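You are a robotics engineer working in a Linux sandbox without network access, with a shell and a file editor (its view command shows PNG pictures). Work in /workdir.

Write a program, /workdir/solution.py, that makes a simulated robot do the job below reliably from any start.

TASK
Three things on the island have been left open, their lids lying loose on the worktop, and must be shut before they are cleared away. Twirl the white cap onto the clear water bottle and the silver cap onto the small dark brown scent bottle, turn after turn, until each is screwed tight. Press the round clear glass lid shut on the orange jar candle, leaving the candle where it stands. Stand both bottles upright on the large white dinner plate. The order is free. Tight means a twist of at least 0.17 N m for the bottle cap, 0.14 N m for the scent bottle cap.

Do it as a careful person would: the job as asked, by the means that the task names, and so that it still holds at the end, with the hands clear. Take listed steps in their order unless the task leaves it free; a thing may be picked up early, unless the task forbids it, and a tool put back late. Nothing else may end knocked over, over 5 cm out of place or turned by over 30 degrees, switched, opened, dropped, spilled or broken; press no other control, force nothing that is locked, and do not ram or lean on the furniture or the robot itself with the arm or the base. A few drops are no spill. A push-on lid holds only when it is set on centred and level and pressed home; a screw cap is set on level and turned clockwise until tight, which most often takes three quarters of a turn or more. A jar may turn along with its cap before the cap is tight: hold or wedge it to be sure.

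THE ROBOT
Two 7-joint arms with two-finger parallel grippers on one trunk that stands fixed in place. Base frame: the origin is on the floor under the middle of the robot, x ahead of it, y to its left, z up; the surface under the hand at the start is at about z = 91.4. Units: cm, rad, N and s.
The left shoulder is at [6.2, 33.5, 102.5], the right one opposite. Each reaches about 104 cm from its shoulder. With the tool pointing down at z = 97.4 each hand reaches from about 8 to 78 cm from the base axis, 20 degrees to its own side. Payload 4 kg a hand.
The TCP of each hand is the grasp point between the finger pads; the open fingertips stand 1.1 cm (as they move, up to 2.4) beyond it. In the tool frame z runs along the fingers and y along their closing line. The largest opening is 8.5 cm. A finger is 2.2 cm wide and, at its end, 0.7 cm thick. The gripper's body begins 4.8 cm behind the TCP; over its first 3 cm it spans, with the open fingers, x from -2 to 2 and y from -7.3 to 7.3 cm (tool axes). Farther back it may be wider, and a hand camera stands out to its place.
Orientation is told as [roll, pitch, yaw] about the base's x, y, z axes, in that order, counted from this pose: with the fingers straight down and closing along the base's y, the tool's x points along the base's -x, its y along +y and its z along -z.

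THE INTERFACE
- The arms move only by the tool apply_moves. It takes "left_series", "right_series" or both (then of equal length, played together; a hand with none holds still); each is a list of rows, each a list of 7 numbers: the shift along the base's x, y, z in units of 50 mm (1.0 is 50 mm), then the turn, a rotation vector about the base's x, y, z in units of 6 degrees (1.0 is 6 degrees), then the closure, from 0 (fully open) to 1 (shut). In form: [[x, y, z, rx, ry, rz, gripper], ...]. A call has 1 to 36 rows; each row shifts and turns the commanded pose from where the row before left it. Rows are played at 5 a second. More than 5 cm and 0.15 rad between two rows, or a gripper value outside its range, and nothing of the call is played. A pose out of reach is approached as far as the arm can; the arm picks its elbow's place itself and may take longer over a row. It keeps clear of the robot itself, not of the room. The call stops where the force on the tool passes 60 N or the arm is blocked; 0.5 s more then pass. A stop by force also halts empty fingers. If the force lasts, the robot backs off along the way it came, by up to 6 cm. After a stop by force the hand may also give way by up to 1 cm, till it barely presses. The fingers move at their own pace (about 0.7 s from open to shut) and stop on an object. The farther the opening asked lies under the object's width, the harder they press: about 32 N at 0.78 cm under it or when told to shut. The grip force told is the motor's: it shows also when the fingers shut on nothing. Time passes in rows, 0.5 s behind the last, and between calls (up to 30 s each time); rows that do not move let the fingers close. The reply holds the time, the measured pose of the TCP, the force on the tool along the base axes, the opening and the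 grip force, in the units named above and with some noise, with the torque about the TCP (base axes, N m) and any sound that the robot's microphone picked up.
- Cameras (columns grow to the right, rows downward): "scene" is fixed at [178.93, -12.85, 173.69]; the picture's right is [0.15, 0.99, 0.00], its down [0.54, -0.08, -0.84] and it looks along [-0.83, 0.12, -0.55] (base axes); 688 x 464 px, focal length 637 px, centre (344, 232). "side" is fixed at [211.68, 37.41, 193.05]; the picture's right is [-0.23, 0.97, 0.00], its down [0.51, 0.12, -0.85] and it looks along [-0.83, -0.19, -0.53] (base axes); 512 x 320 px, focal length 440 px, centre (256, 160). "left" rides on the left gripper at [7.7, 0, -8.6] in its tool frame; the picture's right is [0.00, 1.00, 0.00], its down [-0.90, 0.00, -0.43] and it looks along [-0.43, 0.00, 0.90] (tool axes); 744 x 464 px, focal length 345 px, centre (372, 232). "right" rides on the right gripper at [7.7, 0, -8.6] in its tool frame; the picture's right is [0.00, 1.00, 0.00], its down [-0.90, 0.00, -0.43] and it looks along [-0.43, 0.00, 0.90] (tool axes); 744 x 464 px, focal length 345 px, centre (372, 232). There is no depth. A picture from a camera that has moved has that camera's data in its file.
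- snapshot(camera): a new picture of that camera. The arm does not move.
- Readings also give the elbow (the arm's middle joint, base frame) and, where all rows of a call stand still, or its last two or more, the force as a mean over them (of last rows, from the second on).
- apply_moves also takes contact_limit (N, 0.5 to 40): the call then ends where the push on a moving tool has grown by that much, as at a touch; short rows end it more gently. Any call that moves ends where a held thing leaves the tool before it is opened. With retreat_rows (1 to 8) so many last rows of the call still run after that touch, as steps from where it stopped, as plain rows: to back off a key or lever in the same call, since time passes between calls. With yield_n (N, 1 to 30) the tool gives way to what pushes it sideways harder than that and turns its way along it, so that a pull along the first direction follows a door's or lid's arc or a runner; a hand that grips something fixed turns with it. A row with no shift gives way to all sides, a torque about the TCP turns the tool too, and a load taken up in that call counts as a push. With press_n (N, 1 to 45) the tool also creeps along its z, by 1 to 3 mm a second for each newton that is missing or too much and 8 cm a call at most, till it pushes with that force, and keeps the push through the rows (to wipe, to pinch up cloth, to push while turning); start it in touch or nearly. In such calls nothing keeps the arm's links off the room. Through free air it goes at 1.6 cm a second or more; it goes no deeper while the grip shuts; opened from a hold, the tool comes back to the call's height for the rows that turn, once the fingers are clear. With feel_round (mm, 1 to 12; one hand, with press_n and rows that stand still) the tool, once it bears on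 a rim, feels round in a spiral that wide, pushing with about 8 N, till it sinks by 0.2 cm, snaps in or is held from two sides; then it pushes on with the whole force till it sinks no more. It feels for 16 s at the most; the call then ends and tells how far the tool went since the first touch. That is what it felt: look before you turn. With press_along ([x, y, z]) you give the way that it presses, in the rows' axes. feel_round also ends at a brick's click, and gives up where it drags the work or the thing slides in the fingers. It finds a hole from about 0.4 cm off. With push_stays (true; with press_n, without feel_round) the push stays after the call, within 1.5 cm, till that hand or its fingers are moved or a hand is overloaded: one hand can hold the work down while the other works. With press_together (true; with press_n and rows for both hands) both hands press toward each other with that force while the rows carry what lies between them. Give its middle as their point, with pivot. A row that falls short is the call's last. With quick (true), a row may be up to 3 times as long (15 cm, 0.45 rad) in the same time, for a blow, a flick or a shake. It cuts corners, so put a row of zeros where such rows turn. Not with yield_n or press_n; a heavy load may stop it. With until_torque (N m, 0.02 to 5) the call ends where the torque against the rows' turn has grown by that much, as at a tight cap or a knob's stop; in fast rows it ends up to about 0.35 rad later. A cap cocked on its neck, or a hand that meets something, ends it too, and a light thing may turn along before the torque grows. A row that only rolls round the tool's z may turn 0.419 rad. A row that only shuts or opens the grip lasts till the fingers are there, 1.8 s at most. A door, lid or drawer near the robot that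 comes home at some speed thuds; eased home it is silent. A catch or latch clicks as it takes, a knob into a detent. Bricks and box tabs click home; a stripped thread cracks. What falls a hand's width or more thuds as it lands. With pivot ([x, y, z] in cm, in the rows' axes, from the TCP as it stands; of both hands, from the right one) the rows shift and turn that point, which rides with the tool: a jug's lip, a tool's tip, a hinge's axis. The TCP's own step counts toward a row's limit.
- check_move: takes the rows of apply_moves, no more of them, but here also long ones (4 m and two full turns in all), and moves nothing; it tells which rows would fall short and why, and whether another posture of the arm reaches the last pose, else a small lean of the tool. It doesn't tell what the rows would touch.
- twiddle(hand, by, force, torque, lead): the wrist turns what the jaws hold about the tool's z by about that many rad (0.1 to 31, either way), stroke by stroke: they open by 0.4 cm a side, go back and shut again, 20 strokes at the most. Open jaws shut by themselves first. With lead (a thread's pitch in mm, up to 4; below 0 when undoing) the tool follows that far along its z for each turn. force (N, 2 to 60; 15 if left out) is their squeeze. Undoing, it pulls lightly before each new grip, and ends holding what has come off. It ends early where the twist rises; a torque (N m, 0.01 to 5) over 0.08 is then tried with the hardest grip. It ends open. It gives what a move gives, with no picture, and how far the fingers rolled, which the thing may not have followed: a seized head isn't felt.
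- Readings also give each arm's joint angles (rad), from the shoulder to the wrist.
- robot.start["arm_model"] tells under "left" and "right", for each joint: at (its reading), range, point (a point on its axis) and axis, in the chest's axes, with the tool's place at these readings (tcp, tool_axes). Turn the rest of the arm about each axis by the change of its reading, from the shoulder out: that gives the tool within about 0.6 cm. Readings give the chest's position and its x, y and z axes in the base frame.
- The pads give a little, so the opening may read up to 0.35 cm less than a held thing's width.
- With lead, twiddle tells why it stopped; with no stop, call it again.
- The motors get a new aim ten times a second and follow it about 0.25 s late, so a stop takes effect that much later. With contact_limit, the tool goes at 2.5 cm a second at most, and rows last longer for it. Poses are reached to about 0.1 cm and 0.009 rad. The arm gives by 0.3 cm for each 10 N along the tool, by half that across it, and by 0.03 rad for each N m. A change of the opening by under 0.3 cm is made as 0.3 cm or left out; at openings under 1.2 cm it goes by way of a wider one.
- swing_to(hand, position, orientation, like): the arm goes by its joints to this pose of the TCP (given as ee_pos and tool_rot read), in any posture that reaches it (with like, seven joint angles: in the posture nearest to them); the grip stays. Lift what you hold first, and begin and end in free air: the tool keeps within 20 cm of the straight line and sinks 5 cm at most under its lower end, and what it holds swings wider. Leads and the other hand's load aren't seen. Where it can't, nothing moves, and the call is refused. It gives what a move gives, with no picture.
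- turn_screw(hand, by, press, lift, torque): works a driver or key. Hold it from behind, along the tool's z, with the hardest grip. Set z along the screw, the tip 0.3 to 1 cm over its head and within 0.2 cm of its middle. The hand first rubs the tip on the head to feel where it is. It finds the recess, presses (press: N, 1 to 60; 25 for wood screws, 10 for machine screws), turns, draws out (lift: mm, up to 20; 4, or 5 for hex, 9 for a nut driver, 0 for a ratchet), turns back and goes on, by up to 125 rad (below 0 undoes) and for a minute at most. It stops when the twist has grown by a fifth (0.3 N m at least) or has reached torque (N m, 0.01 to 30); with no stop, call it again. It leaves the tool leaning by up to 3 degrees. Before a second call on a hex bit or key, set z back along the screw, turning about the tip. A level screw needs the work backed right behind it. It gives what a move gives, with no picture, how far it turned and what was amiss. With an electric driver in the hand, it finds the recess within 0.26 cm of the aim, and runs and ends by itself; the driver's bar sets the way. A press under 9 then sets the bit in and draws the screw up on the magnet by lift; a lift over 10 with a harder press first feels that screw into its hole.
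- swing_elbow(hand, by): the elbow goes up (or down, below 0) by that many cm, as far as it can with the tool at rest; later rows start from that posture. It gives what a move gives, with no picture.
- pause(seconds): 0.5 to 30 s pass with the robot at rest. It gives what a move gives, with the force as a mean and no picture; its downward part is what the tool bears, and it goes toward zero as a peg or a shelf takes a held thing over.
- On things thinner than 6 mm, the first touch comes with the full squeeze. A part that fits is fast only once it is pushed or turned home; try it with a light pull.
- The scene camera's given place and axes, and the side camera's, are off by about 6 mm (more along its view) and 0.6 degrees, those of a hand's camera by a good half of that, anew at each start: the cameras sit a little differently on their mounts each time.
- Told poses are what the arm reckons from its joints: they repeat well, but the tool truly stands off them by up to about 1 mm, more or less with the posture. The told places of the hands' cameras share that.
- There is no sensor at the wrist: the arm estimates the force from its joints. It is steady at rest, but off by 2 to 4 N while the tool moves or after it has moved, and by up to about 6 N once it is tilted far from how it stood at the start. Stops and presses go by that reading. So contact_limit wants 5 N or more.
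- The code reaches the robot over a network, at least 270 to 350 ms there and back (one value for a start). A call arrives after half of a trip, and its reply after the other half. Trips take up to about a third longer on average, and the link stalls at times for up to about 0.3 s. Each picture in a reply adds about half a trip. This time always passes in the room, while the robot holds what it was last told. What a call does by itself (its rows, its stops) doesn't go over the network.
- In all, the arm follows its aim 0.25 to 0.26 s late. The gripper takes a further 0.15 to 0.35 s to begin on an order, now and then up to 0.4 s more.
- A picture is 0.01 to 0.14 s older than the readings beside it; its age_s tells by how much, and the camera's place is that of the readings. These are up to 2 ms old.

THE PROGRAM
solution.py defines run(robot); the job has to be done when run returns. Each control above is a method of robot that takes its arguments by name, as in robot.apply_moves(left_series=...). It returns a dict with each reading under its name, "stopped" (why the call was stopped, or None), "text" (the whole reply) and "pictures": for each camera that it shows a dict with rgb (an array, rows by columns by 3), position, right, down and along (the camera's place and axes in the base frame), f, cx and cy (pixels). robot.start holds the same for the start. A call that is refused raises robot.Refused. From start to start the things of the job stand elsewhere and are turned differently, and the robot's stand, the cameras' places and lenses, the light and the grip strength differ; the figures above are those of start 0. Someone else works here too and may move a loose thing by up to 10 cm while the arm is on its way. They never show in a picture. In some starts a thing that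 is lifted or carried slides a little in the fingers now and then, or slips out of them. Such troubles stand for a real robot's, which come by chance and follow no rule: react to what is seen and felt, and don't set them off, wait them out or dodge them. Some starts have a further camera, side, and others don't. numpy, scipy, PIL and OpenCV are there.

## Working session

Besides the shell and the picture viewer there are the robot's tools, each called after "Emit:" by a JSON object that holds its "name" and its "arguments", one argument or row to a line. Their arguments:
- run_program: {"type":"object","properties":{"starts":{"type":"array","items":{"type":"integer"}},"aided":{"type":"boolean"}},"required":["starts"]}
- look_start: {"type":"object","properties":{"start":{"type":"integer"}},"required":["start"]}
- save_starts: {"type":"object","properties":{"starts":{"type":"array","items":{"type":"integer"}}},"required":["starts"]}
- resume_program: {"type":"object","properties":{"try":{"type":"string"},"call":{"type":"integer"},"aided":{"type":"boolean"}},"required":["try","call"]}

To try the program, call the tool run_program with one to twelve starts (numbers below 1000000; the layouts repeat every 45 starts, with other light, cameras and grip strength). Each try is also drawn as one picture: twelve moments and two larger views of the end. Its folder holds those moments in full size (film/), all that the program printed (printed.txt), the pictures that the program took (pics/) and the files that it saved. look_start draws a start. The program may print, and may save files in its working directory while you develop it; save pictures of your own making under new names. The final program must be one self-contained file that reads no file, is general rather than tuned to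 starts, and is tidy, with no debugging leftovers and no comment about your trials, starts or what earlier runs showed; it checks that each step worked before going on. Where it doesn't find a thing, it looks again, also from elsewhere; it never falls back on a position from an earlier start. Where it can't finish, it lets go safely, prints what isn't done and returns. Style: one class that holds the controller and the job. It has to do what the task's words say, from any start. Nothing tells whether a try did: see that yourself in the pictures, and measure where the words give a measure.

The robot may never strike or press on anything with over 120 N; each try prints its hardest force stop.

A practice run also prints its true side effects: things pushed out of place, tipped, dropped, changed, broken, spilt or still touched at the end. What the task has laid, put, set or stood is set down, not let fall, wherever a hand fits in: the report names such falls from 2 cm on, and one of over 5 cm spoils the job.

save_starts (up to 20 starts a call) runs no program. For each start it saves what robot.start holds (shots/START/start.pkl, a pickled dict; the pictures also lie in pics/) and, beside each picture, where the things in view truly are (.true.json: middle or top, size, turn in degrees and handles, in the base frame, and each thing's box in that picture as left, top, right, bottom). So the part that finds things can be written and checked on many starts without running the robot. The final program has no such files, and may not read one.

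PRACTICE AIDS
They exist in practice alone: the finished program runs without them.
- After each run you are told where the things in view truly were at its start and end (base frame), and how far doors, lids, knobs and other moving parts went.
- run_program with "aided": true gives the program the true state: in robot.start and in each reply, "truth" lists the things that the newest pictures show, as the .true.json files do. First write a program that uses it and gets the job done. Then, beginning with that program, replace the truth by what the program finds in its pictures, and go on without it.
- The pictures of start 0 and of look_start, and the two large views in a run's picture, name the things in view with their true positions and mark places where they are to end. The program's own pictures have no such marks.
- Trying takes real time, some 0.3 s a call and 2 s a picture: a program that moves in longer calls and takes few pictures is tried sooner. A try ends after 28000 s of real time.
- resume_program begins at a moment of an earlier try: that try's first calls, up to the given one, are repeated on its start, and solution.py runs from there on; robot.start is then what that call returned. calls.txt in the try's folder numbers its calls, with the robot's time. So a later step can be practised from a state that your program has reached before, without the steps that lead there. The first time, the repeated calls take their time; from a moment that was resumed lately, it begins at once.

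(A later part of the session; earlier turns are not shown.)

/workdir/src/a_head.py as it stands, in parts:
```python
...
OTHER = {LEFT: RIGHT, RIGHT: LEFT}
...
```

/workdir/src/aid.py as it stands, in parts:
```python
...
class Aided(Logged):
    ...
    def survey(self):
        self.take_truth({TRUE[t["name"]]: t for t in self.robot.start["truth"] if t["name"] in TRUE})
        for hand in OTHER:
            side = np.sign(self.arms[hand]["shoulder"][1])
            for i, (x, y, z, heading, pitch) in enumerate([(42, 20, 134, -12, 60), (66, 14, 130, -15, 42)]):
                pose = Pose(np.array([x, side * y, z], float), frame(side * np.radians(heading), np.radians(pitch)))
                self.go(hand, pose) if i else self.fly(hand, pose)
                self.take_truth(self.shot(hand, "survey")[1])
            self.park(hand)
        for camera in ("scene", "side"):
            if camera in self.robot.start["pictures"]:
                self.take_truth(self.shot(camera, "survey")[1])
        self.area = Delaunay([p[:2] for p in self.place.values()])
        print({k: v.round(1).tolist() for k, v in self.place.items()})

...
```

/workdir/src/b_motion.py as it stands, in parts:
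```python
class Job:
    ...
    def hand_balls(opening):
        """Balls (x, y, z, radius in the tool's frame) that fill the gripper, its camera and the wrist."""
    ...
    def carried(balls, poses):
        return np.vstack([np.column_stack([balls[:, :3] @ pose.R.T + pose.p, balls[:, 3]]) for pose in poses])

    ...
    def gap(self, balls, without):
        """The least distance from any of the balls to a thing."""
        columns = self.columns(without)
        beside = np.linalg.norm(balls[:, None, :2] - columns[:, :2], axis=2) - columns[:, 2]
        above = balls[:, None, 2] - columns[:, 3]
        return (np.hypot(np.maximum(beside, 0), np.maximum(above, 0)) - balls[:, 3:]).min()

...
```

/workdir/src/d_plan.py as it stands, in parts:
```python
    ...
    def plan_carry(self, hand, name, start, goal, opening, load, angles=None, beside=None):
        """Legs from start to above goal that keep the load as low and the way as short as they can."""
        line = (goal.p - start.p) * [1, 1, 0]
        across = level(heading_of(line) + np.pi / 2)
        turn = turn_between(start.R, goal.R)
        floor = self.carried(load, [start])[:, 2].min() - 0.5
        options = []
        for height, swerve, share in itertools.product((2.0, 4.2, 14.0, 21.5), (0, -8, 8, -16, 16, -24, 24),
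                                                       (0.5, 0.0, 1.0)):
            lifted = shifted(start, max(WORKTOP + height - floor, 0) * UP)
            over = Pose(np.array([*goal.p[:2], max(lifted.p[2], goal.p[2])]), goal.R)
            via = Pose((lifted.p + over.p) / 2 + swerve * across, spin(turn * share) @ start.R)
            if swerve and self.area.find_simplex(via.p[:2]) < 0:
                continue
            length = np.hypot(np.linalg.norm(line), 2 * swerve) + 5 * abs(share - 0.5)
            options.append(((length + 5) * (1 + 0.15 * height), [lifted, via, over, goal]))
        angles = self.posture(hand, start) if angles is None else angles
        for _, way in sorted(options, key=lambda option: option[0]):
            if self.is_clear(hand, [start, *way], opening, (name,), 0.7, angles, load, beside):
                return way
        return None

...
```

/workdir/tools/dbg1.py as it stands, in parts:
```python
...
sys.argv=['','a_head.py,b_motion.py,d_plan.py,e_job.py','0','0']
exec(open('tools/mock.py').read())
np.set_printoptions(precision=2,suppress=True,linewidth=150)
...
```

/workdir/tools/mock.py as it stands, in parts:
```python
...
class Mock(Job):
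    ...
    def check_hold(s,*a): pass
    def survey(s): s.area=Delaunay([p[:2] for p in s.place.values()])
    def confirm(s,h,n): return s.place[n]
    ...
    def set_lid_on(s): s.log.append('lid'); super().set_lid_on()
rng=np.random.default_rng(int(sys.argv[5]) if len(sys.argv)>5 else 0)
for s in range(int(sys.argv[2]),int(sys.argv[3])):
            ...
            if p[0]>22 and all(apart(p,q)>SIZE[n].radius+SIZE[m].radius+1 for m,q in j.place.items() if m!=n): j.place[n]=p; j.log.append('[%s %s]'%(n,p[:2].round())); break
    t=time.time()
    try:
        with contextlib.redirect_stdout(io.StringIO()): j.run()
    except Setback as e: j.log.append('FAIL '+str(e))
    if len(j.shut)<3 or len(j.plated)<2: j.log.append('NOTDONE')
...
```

```bash
cd /workdir; python3 - <<'E'
import re
s=open('tools/mock.py').read()
s=s.replace("def survey(s): s.area=Delaunay([p[:2] for p in s.place.values()])","def survey(s): s.area=Delaunay([p[:2] for p in s.place.values()]+[s.robot.start[h+'_ee_pos'][:2] for h in OTHER])")
s=s.replace("    t=time.time()\n    try:","    t=time.time(); signal.alarm(40)\n    try:")
s=s.replace("    except Setback as e: j.log","    except TimeoutError: j.log.append('TIMEOUT '+' '.join(f.name for f in traceback.extract_tb(sys.exc_info()[2]) if f.name.startswith(('plan','free','bring','plate'))))\n    except Setback as e: j.log")
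s=s.replace("rng=np.random","import signal,traceback\ndef _to(*a): raise TimeoutError\nsignal.signal(signal.SIGALRM,_to)\nrng=np.random")
open('tools/mock.py','w').write(s)
s=open('src/d_plan.py').read()
s=s.replace("""        line = (goal.p - start.p) * [1, 1, 0]
""","""        if self.gap(self.carried(np.vstack([self.hand_balls(opening), load]), [goal]), (name,)) < 0.7:
            return None
        line = (goal.p - start.p) * [1, 1, 0]
""")
open('src/d_plan.py','w').write(s)
E
(timeout 560 python3 tools/mock.py a_head.py,b_motion.py,d_plan.py,e_job.py 0 22 > /tmp/m1.txt &  timeout 560 python3 tools/mock.py a_head.py,b_motion.py,d_plan.py,e_job.py 22 45 > /tmp/m2.txt; wait); cat /tmp/m1.txt /tmp/m2.txt
```

```text
0 0.8s l:w(12,w6) >(52,-9)h2 >(99,24)h14 r:s(-29,w7) >(55,18)h2 l:s(64,w7) >(91,25)h2 lid
1 1.8s l:w(0,w6) dip117 >(71,17)h14 FREE dip117 FREE FREE FREE FREE FREE FREE FREE FREE FREE FREE NOTDONE
2 3.1s l:w(0,w6) dip117 >(43,-21)h2 >(78,2)h2 l:s(-56,w4) >(52,3)h2 >(71,5)h4 lid LIMIT right [-0.1  0.3 -0.   2.4 -2.9  1.1  1.4]
3 0.7s l:w(0,w6) dip117 >(44,-15)h2 >(75,29)h2 r:s(-20,w4) >(56,3)h2 >(67,29)h2 lid dip117 LIMIT right [-0.4  0.3 -0.3  2.4 -2.9  1.1  1.5]
4 2.1s l:w(-72,w6) >(83,12)h14 LIMIT left [ 0.6  0.8  0.5  1.7 -3.   0.7  2.7] FREE dip117 FREE FREE FREE FREE FREE FREE FREE FREE FREE FREE NOTDONE
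5 1.5s l:w(24,w6) >(72,32)h14 FREE FREE FREE FREE FREE FREE FREE FREE FREE FREE FREE NOTDONE
6 2.2s l:w(0,w6) dip117 >(100,23)h2 r:s(9,w4) >(59,15)h2 >(59,15)h2 l:s(61,w4) >(92,24)h2 lid FAIL no hand can bring the lid to the candle NOTDONE
7 5.0s l:w(0,w6) >(52,-32)h2 >(76,21)h14 r:s(1,w4) >(49,22)h2 >(68,23)h4 lid
8 40.0s FREE FREE FREE FREE FREE FREE TIMEOUT plan_capping plan_station plan_pinch NOTDONE
9 2.3s l:w(0,w6) dip117 >(36,-13)h2 >(86,25)h14 FREE FREE FREE FREE FREE FREE FREE FREE FREE FREE FREE NOTDONE
10 0.9s l:w(12,w6) >(49,-6)h2 >(100,19)h2 r:s(30,w7) >(43,21)h2 >(92,20)h2 lid
11 19.9s FREE FAIL no hand can get at the white cap NOTDONE
12 26.2s r:s(75,w7) >(73,31)h4 l:w(0,w6) >(55,-27)h2 >(65,31)h2 lid
13 0.7s l:w(60,w6) >(55,-19)h2 >(104,12)h14 r:s(-26,w4) >(49,-1)h2 >(96,14)h2 lid FAIL no hand can bring the lid to the candle NOTDONE
14 1.7s l:w(24,w6) >(89,8)h2 l:s(-77,w7) >(47,-3)h14 >(81,11)h2 lid
15 10.7s l:w(0,w6) dip117 >(81,22)h2 l:s(-4,w7) >(55,-12)h2 >(73,23)h2 lid
16 0.8s l:w(0,w6) >(60,27)h14 l:s(-58,w7) >(52,27)h4 lid
17 1.6s l:w(-60,w6) >(79,21)h2 FREE dip117 FREE FREE FREE FREE FREE FREE FREE FREE FREE FREE NOTDONE
18 0.5s l:w(0,w6) dip117 >(89,22)h14 r:s(13,w4) >(81,23)h2 lid
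19 0.9s l:w(0,w6) dip117 >(36,-12)h2 >(102,22)h2 r:s(-76,w4) >(51,-3)h2 l:s(-43,w7) >(94,23)h2 lid
20 0.8s l:w(-24,w6) >(42,-6)h2 >(87,27)h14 r:s(32,w4) >(54,0)h2 >(79,28)h2 lid
21 0.8s l:w(0,w6) dip117 >(49,-6)h2 >(97,25)h2 r:s(16,w7) >(55,0)h2 >(89,26)h2 lid
22 2.1s l:w(-72,w6) >(69,17)h2 r:s(62,w4) >(49,3)h4 >(62,19)h4 lid
23 0.8s l:w(0,w6) dip117 >(96,14)h2 r:s(-17,w4) >(53,0)h2 >(88,15)h2 lid
24 40.0s l:w(-36,w6) >(46,-3)h2 >(95,22)h14 TIMEOUT plan_capping plan_station plan_pinch NOTDONE
25 2.9s l:w(-48,w6) >(73,11)h22 FREE FREE FREE FREE FREE FREE FREE FREE FREE FREE FREE NOTDONE
26 7.6s l:w(-36,w6) >(95,13)h14 l:s(-74,w4) >(53,-8)h2 >(87,15)h2 lid
27 0.6s l:w(0,w6) dip117 >(55,-18)h2 >(79,16)h2 r:s(-49,w4) >(52,-3)h2 >(71,18)h2 lid
28 0.5s l:w(0,w6) dip117 >(55,-18)h2 >(85,13)h2 r:s(63,w7) >(77,15)h2 lid
29 2.3s l:w(0,w6) dip117 >(53,-12)h2 >(94,21)h2 r:s(-12,w4) >(38,15)h4 >(86,22)h2 lid
30 3.7s l:w(-24,w6) >(96,20)h2 r:s(53,w4) >(61,18)h2 >(88,21)h2 lid
31 0.7s l:w(0,w6) >(40,-22)h2 >(76,28)h14 r:s(34,w7) >(68,28)h2 lid
32 1.2s l:s(-28,w4) >(48,-3)h14 >(103,16)h2 l:w(0,w6) >(96,18)h2 lid
33 0.9s l:w(0,w6) dip117 >(76,14)h2 r:s(63,w4) >(51,-5)h22 >(68,16)h4 lid
34 40.0s l:w(-36,w6) >(53,34)h2 TIMEOUT plan_capping plan_station plan_pinch NOTDONE
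35 0.6s dip111 l:w(0,w6) dip117 >(96,20)h2 r:s(34,w7) >(88,21)h2 lid
36 0.6s l:w(-24,w6) >(93,17)h14 r:s(35,w4) >(85,19)h2 lid
37 0.6s l:w(0,w6) dip117 >(50,-24)h2 >(98,14)h14 r:s(-47,w4) >(59,9)h2 >(91,12)h2 lid
38 4.3s l:w(-24,w6) >(49,-12)h14 >(95,32)h14 FREE FREE FREE FREE FREE FREE FREE FREE FREE FREE FREE NOTDONE
39 40.0s TIMEOUT plan_capping plan_station plan_pinch NOTDONE
40 0.7s l:w(36,w6) >(55,-18)h2 >(70,22)h14 r:s(32,w4) >(55,0)h2 >(62,24)h2 lid
41 9.2s l:w(-48,w6) >(75,20)h2 l:s(-44,w7) >(46,-3)h2 >(67,22)h2 lid
42 1.0s l:w(-24,w6) >(74,32)h2 r:s(6,w4) >(39,24)h2 >(66,32)h2 lid
43 1.9s l:w(0,w6) dip117 >(49,-12)h2 >(77,8)h4 r:s(12,w7) >(52,21)h2 >(69,11)h4 lid
44 40.0s TIMEOUT plan_capping plan_station plan_pinch NOTDONE
```

```bash
cd /workdir; sed -i 's/self.area = Delaunay(\[p\[:2\] for p in self.place.values()\])/self.area = Delaunay([p[:2] for p in self.place.values()] + [self.robot.start[h + "_ee_pos"][:2] for h in OTHER])/' src/aid.py; cat src/a_head.py src/b_motion.py src/d_plan.py src/e_job.py src/aid.py > solution.py; python3 -c "import ast;ast.parse(open('solution.py').read())"
```

```text
(no output)
```

Emit:
{"name": "run_program", "arguments": {
  "starts": [18,35,36],
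  "aided": true
}}

```text
start 18: the program ran to its end; ended at 266 s after 97 calls; force stops 0; side effects: scent bottle is still touched; picture: runs/011_start18/film.png
truly, at the start (base frame, cm): room scent bottle middle [53.0, 3.6, 97.6], turned -129.0 degrees; jar candle middle [90.3, -15.6, 97.1], turned 3.0 degrees; dinner plate middle [85.4, 22.2, 92.6], turned 105.0 degrees; water bottle middle [46.4, -19.9, 100.5], turned 109.0 degrees; scent bottle cap middle [60.3, 20.0, 92.2], turned -90.0 degrees; bottle cap middle [60.3, -20.0, 92.0], turned -90.0 degrees
truly, at the end (base frame, cm): room scent bottle middle [53.0, 3.6, 97.6], turned -129.0 degrees; jar candle middle [90.3, -15.6, 97.1], turned 3.0 degrees; dinner plate middle [85.4, 22.2, 92.6], turned 105.0 degrees; water bottle middle [87.9, 20.7, 101.2], turned 103.0 degrees; scent bottle cap middle [53.0, 3.6, 103.3], turned -19.0 degrees; candle lid middle [70.0, -20.0, 92.5], turned -90.0 degrees; bottle cap middle [87.9, 20.7, 110.0], turned -2.0 degrees
truly, parts that move: spray button slides from 0 (shut) to 3 (open) mm: -0 at the start, -0 to -0 on the way, -0 at the end; spray head slides from 0 (shut) to 70 (open) mm: -0 at the start, -0 to -0 on the way, -0 at the end
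0.1, 0.4] Tz=0.07 q=[0.5, 0.6, -0.1, 0.9, 0.1, 1.6, -0.0]  (3s)
   true silver cap [52.9, 3.6, 104.9] yaw -109.0 tilt 1 [104.1, 105.7] in tool [-0.09 -0.05  1.83]
   true scent bottle [53.0, 3.6, 97.6] yaw -129.0 tilt 0 [91.4, 103.8] in tool [-0.01 -0.09  9.13]
  #88 t=208 apply_moves l {'contact_limit': 6.0} p=[53.0, 3.54, 105.36] w=2.65 gf=17 F=[0.9, 0.5, 4.8] Tz=0.18 q=[0.5, 0.6, -0.1, 1.0, 0.1, 1.5, -0.0]  (6s)
sunk [-0.03735966  0.01355614  1.02031921]
   true silver cap [53.0, 3.6, 103.6] yaw -109.0 tilt 0 [102.7, 104.4] in tool [-0.04 -0.05  1.76]
   true scent bottle [53.0, 3.6, 97.6] yaw -129.0 tilt 0 [91.4, 103.8] in tool [-0.05 -0.06  7.76]
  #90 t=238 twiddle l {'by': 14.0, 'force': 15, 'torque': 0.29000000000000004, 'lead': 3.0} p=[52.95, 3.61, 105.14] w=4.10 gf=0 F=[0.6, -0.7, 0.8] Tz=-0.03 q=[0.4, 0.6, -0.3, 1.0, 0.2, 1.6, 0.6] fingers rolled: 4.712; strokes: 4; stopped: the twist at the wrist rose to the torque asked for (59s)
   true silver cap [53.0, 3.6, 103.2] yaw -19.0 tilt 0 [102.4, 104.0] in tool [ 0.04 -0.05  1.94]
   true scent bottle [53.0, 3.6, 97.6] yaw -129.0 tilt 0 [91.4, 103.8] in tool [ 0.07 -0.07  7.54]
  #92 t=240 apply_moves l  p=[52.94, 3.6, 109.13] w=4.10 gf=0 F=[0.4, 0.2, 0.4] Tz=0.02 q=[0.4, 0.6, -0.3, 0.8, 0.2, 1.7, 0.6]  (4s)
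  #93 t=242 apply_moves l  p=[52.94, 3.65, 122.42] w=4.10 gf=0 F=[-0.6, 0.5, -0.8] Tz=0.12 q=[0.5, 0.6, -0.3, 0.5, 0.2, 1.9, 0.6]  (3s)
  #94 t=247 swing_to l  p=[20.99, 58.98, 126.38] w=4.10 gf=0 F=[0.9, -0.1, 0.9] Tz=-0.02 q=[-1.0, -0.1, 0.0, 1.3, 0.0, 1.8, -0.0]  (9s)
SETBACK the scent bottle has no way to the plate
{'scent bottle': ([53.0, 3.6, 97.6], 0), 'jar candle': ([90.3, -15.6, 97.1], 0), 'dinner plate': ([85.4, 22.2, 92.6], 0), 'water bottle': ([87.9, 20.7, 101.2], 0), 'silver cap': ([53.0, 3.6, 103.2], 0), 'glass lid': ([70.0, -20.0, 92.5], 0), 'white cap': ([87.9, 20.7, 110.0], 0)}
{'scent bottle': ([53.0, 3.6, 97.6], 0), 'jar candle': ([90.3, -15.6, 97.1], 0), 'dinner plate': ([85.4, 22.2, 92.6], 0), 'water bottle': ([87.9, 20.7, 101.2], 0), 'silver cap': ([53.0, 3.6, 103.2], 0), 'glass lid': ([70.0, -20.0, 92.5], 0), 'white cap': ([87.9, 20.7, 110.0], 0)}
{'scent bottle': ([53.0, 3.6, 97.6], 0), 'jar candle': ([90.3, -15.6, 97.1], 0), 'dinner plate': ([85.4, 22.2, 92.6], 0), 'water bottle': ([87.9, 20.7, 101.2], 0), 'silver cap': ([53.0, 3.6, 103.2], 0), 'glass lid': ([70.0, -20.0, 92.5], 0), 'white cap': ([87.9, 20.7, 110.0], 0)}
GAVE UP the scent bottle has no way to the plate

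start 35: the program ran to its end; ended at 374 s after 152 calls; force stops 0; side effects: none; picture: runs/011_start35/film.png
truly, at the start (base frame, cm): room scent bottle middle [35.9, 6.5, 97.6], turned -3.0 degrees; jar candle middle [90.6, -23.3, 97.1], turned 70.0 degrees; dinner plate middle [91.9, 20.8, 92.6], turned 125.0 degrees; water bottle middle [38.6, -30.7, 100.5], turned 173.0 degrees; scent bottle cap middle [48.2, 10.0, 92.2], turned -90.0 degrees; bottle cap middle [48.2, -30.0, 92.0], turned -90.0 degrees; candle lid middle [70.0, -30.0, 92.5], turned -90.0 degrees
truly, at the end (base frame, cm): room scent bottle middle [87.9, 21.5, 98.2], turned -58.0 degrees; jar candle middle [90.6, -23.3, 97.1], turned 70.0 degrees; dinner plate middle [91.9, 20.8, 92.6], turned 125.0 degrees; water bottle middle [95.9, 20.1, 101.2], turned -140.0 degrees; candle lid middle [90.6, -23.3, 102.8], turned -87.0 degrees; paper towel middle [93.8, -45.6, 107.1], its own corners [[100.0, -45.9, 93.9], [86.5, -43.7, 93.3], [95.5, -54.1, 116.3], [99.8, -45.8, 121.4]], 20% lying open; paper towel roll middle [97.9, -49.6, 107.6], turned -90.0 degrees; paper towel holder middle [98.8, -49.8, 109.0], turned -90.0 degrees; bottle cap middle [95.9, 20.1, 110.0], turned 47.0 degrees
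truly, parts that move: spray head slides from 0 (shut) to 70 (open) mm: -0 at the start, -0 to -0 on the way, -0 at the end; spray button slides from 0 (shut) to 3 (open) mm: -0 at the start, -0 to -0 on the way, -0 at the end
 [91.4, 102.7] in tool [-0.03  7.21  9.57]
  #140 t=352 apply_moves r  p=[81.04, -24.33, 110.26] w=1.68 gf=0 F=[-2.1, 2.2, -1.3] Tz=-0.40 q=[0.0, 0.7, -0.2, 1.8, -0.0, -0.9, -1.4]  (2s)
  #141 t=354 apply_moves r  p=[81.09, -24.37, 122.31] w=1.68 gf=0 F=[-3.2, 3.0, -0.5] Tz=-0.40 q=[-0.0, 0.5, -0.2, 1.7, -0.1, -0.6, -1.4]  (2s)
  #142 t=360 swing_to r  p=[89.91, -23.38, 122.39] w=1.68 gf=0 F=[-2.2, 1.9, -0.1] Tz=-0.38 q=[0.1, 0.7, -0.0, 0.8, 0.0, 0.6, -0.0]  (5s)
  #143 t=361 apply_moves r  p=[89.93, -23.35, 112.34] w=1.68 gf=0 F=[-1.6, -0.8, 1.8] Tz=-0.15 q=[0.1, 1.0, 0.0, 0.3, 0.0, 1.2, 0.0]  (2s)
   true glass lid [90.6, -23.3, 102.8] yaw -87.0 tilt 0 [101.7, 103.9] in tool [-5.62 -0.05  7.74]
   true jar candle [90.6, -23.3, 97.1] yaw 70.0 tilt 0 [91.4, 102.7] in tool [-9.28 -0.09 12.11]
  #145 t=363 apply_moves r  p=[89.92, -23.37, 112.33] w=0.00 gf=17 F=[-1.8, -0.7, 1.9] Tz=-0.15 q=[0.1, 1.0, 0.0, 0.3, 0.0, 1.2, 0.0]  (2s)
  #146 t=365 apply_moves r  p=[89.86, -23.39, 107.86] w=0.00 gf=18 F=[-1.7, 0.9, 1.9] Tz=-0.16 q=[0.1, 0.9, -0.0, 0.6, 0.0, 1.0, 0.0]  (2s)
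  #147 t=368 apply_moves r {'contact_limit': 6.0} p=[89.86, -23.37, 106.49] w=0.00 gf=15 F=[-2.3, 1.7, 3.1] Tz=-0.24 q=[0.1, 0.9, -0.0, 0.6, 0.0, 0.9, 0.0] stopped in row 12 (right hand): touch (4s)
touch [-0.03068942  0.01148563  0.1778206 ]
  #148 t=370 apply_moves r {'press_n': 10, 'press_along': [0, 0, -1]} p=[89.83, -23.37, 106.48] w=0.00 gf=12 F=[-2.2, 1.7, 9.2] Tz=-0.23 q=[0.1, 0.9, -0.0, 0.6, 0.0, 0.9, -0.0] heard: snap (3s)
  #149 t=372 apply_moves r  p=[89.96, -23.36, 111.49] w=0.00 gf=18 F=[-1.7, -0.5, 1.2] Tz=-0.12 q=[0.1, 1.0, -0.0, 0.3, -0.0, 1.2, 0.0]  (2s)
SETBACK the right hand did not arrive: it fell short
{'scent bottle': ([87.9, 21.5, 98.2], 0), 'jar candle': ([90.6, -23.3, 97.1], 0), 'dinner plate': ([91.9, 20.8, 92.6], 0), 'water bottle': ([95.9, 20.1, 101.2], 0), 'glass lid': ([90.6, -23.3, 102.8], 0), 'white cap': ([95.9, 20.1, 110.0], 0)}
{'scent bottle': ([87.9, 21.5, 98.2], 0), 'jar candle': ([90.6, -23.3, 97.1], 0), 'dinner plate': ([91.9, 20.8, 92.6], 0), 'water bottle': ([95.9, 20.1, 101.2], 0), 'glass lid': ([90.6, -23.3, 102.8], 0), 'white cap': ([95.9, 20.1, 110.0], 0)}
{'scent bottle': ([87.9, 21.5, 98.2], 0), 'jar candle': ([90.6, -23.3, 97.1], 0), 'dinner plate': ([91.9, 20.8, 92.6], 0), 'water bottle': ([95.9, 20.1, 101.2], 0), 'glass lid': ([90.6, -23.3, 102.8], 0), 'white cap': ([95.9, 20.1, 110.0], 0)}
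GAVE UP the right hand did not arrive: it fell short

start 36: the program ran to its end; ended at 370 s after 154 calls; force stops 0; side effects: dinner plate was pushed out of place; picture: runs/011_start36/film.png
truly, at the start (base frame, cm): room scent bottle middle [57.2, 7.0, 97.6], turned -107.0 degrees; jar candle middle [84.6, -7.3, 97.1], turned 72.0 degrees; dinner plate middle [88.6, 18.2, 92.6], turned 166.0 degrees; water bottle middle [35.6, -13.1, 100.5], turned -144.0 degrees; scent bottle cap middle [39.0, 10.0, 92.2], turned -90.0 degrees; bottle cap middle [39.0, -30.0, 92.0], turned -90.0 degrees
truly, at the end (base frame, cm): room scent bottle middle [84.3, 18.6, 97.6], turned -149.0 degrees; jar candle middle [84.7, -7.3, 97.1], turned 72.0 degrees; dinner plate middle [101.1, 20.5, 92.6], turned 158.0 degrees; water bottle middle [105.2, 19.3, 101.2], turned -87.0 degrees; candle lid middle [84.7, -7.3, 102.8], turned -75.0 degrees; scent bottle cap middle [84.3, 18.6, 103.2], turned -34.0 degrees; bottle cap middle [105.2, 19.3, 110.0], turned 86.0 degrees; paper towel middle [93.7, -45.7, 107.1], its own corners [[100.0, -45.9, 93.9], [86.5, -43.8, 93.3], [95.5, -54.1, 116.3], [99.8, -45.8, 121.4]], 20% lying open; paper towel roll middle [97.9, -49.6, 107.6], turned -90.0 degrees
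truly, parts that move: spray head slides from 0 (shut) to 70 (open) mm: -0 at the start, -0 to -0 on the way, -0 at the end; spray button slides from 0 (shut) to 3 (open) mm: -0 at the start, -0 to -0 on the way, -0 at the end
59] w=0.00 gf=10 F=[-4.1, 0.0, 8.6] Tz=0.08 q=[0.3, 0.8, -0.0, 0.8, 0.0, 0.8, -0.0]  (7s)
  #145 t=356 apply_moves r {'press_n': 15, 'press_along': [0, 0, -1]} p=[83.9, -7.53, 106.58] w=0.00 gf=10 F=[-5.6, -0.6, 14.4] Tz=0.08 q=[0.3, 0.8, -0.0, 0.8, 0.0, 0.8, -0.0]  (8s)
  #146 t=358 apply_moves r {'press_n': 20, 'press_along': [0, 0, -1]} p=[83.89, -7.53, 106.57] w=0.00 gf=10 F=[-7.4, -1.4, 19.1] Tz=0.08 q=[0.3, 0.8, -0.0, 0.8, 0.0, 0.8, -0.0]  (11s)
  #147 t=360 apply_moves r {'press_n': 25, 'press_along': [0, 0, -1]} p=[83.88, -7.53, 106.56] w=0.00 gf=10 F=[-8.5, -1.6, 24.3] Tz=0.06 q=[0.3, 0.8, -0.0, 0.9, 0.0, 0.8, -0.0]  (8s)
  #148 t=363 apply_moves r {'press_n': 30, 'press_along': [0, 0, -1]} p=[83.93, -7.54, 106.57] w=0.00 gf=16 F=[-3.1, 2.0, 1.4] Tz=-0.01 q=[0.3, 0.8, -0.0, 0.9, 0.0, 0.7, -0.0] stops so far: 1; stopped in row 6 (right hand): the arm was blocked; the commanded pose is now the measured one (10s)
  #149 t=365 apply_moves r {'press_n': 35, 'press_along': [0, 0, -1]} p=[83.88, -7.58, 106.54] w=0.00 gf=16 F=[-1.2, 1.3, 2.1] Tz=-0.16 q=[0.3, 0.8, -0.0, 1.0, 0.0, 0.6, -0.0] stops so far: 2; stopped in row 6 (right hand): the arm was blocked; the commanded pose is now the measured one (10s)
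  #150 t=367 apply_moves r  p=[83.95, -7.54, 112.22] w=0.00 gf=16 F=[-1.4, 0.8, -0.5] Tz=-0.36 q=[0.3, 0.8, -0.0, 0.6, 0.0, 1.0, -0.0] stops so far: 2 (6s)
   true glass lid [84.7, -7.3, 102.8] yaw -75.0 tilt 0 [101.7, 103.9] in tool [-5.43 -0.03  7.74]
   true jar candle [84.7, -7.3, 97.1] yaw 72.0 tilt 0 [91.4, 102.7] in tool [-9.08 -0.05 12.12]
SETBACK the lid did not snap home
{'scent bottle': ([84.3, 18.6, 97.6], 0), 'jar candle': ([84.7, -7.3, 97.1], 0), 'dinner plate': ([101.1, 20.5, 92.6], 0), 'water bottle': ([105.2, 19.3, 101.2], 0), 'glass lid': ([84.7, -7.3, 102.8], 0), 'silver cap': ([84.3, 18.6, 103.2], 0), 'white cap': ([105.2, 19.3, 110.0], 0)}
{'scent bottle': ([84.3, 18.6, 97.6], 0), 'jar candle': ([84.7, -7.3, 97.1], 0), 'dinner plate': ([101.1, 20.5, 92.6], 0), 'water bottle': ([105.2, 19.3, 101.2], 0), 'glass lid': ([84.7, -7.3, 102.8], 0), 'silver cap': ([84.3, 18.6, 103.2], 0), 'white cap': ([105.2, 19.3, 110.0], 0)}
{'scent bottle': ([84.3, 18.6, 97.6], 0), 'jar candle': ([84.7, -7.3, 97.1], 0), 'dinner plate': ([101.1, 20.5, 92.6], 0), 'water bottle': ([105.2, 19.3, 101.2], 0), 'glass lid': ([84.7, -7.3, 102.8], 0), 'silver cap': ([84.3, 18.6, 103.2], 0), 'white cap': ([105.2, 19.3, 110.0], 0)}
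GAVE UP the lid did not snap home
```

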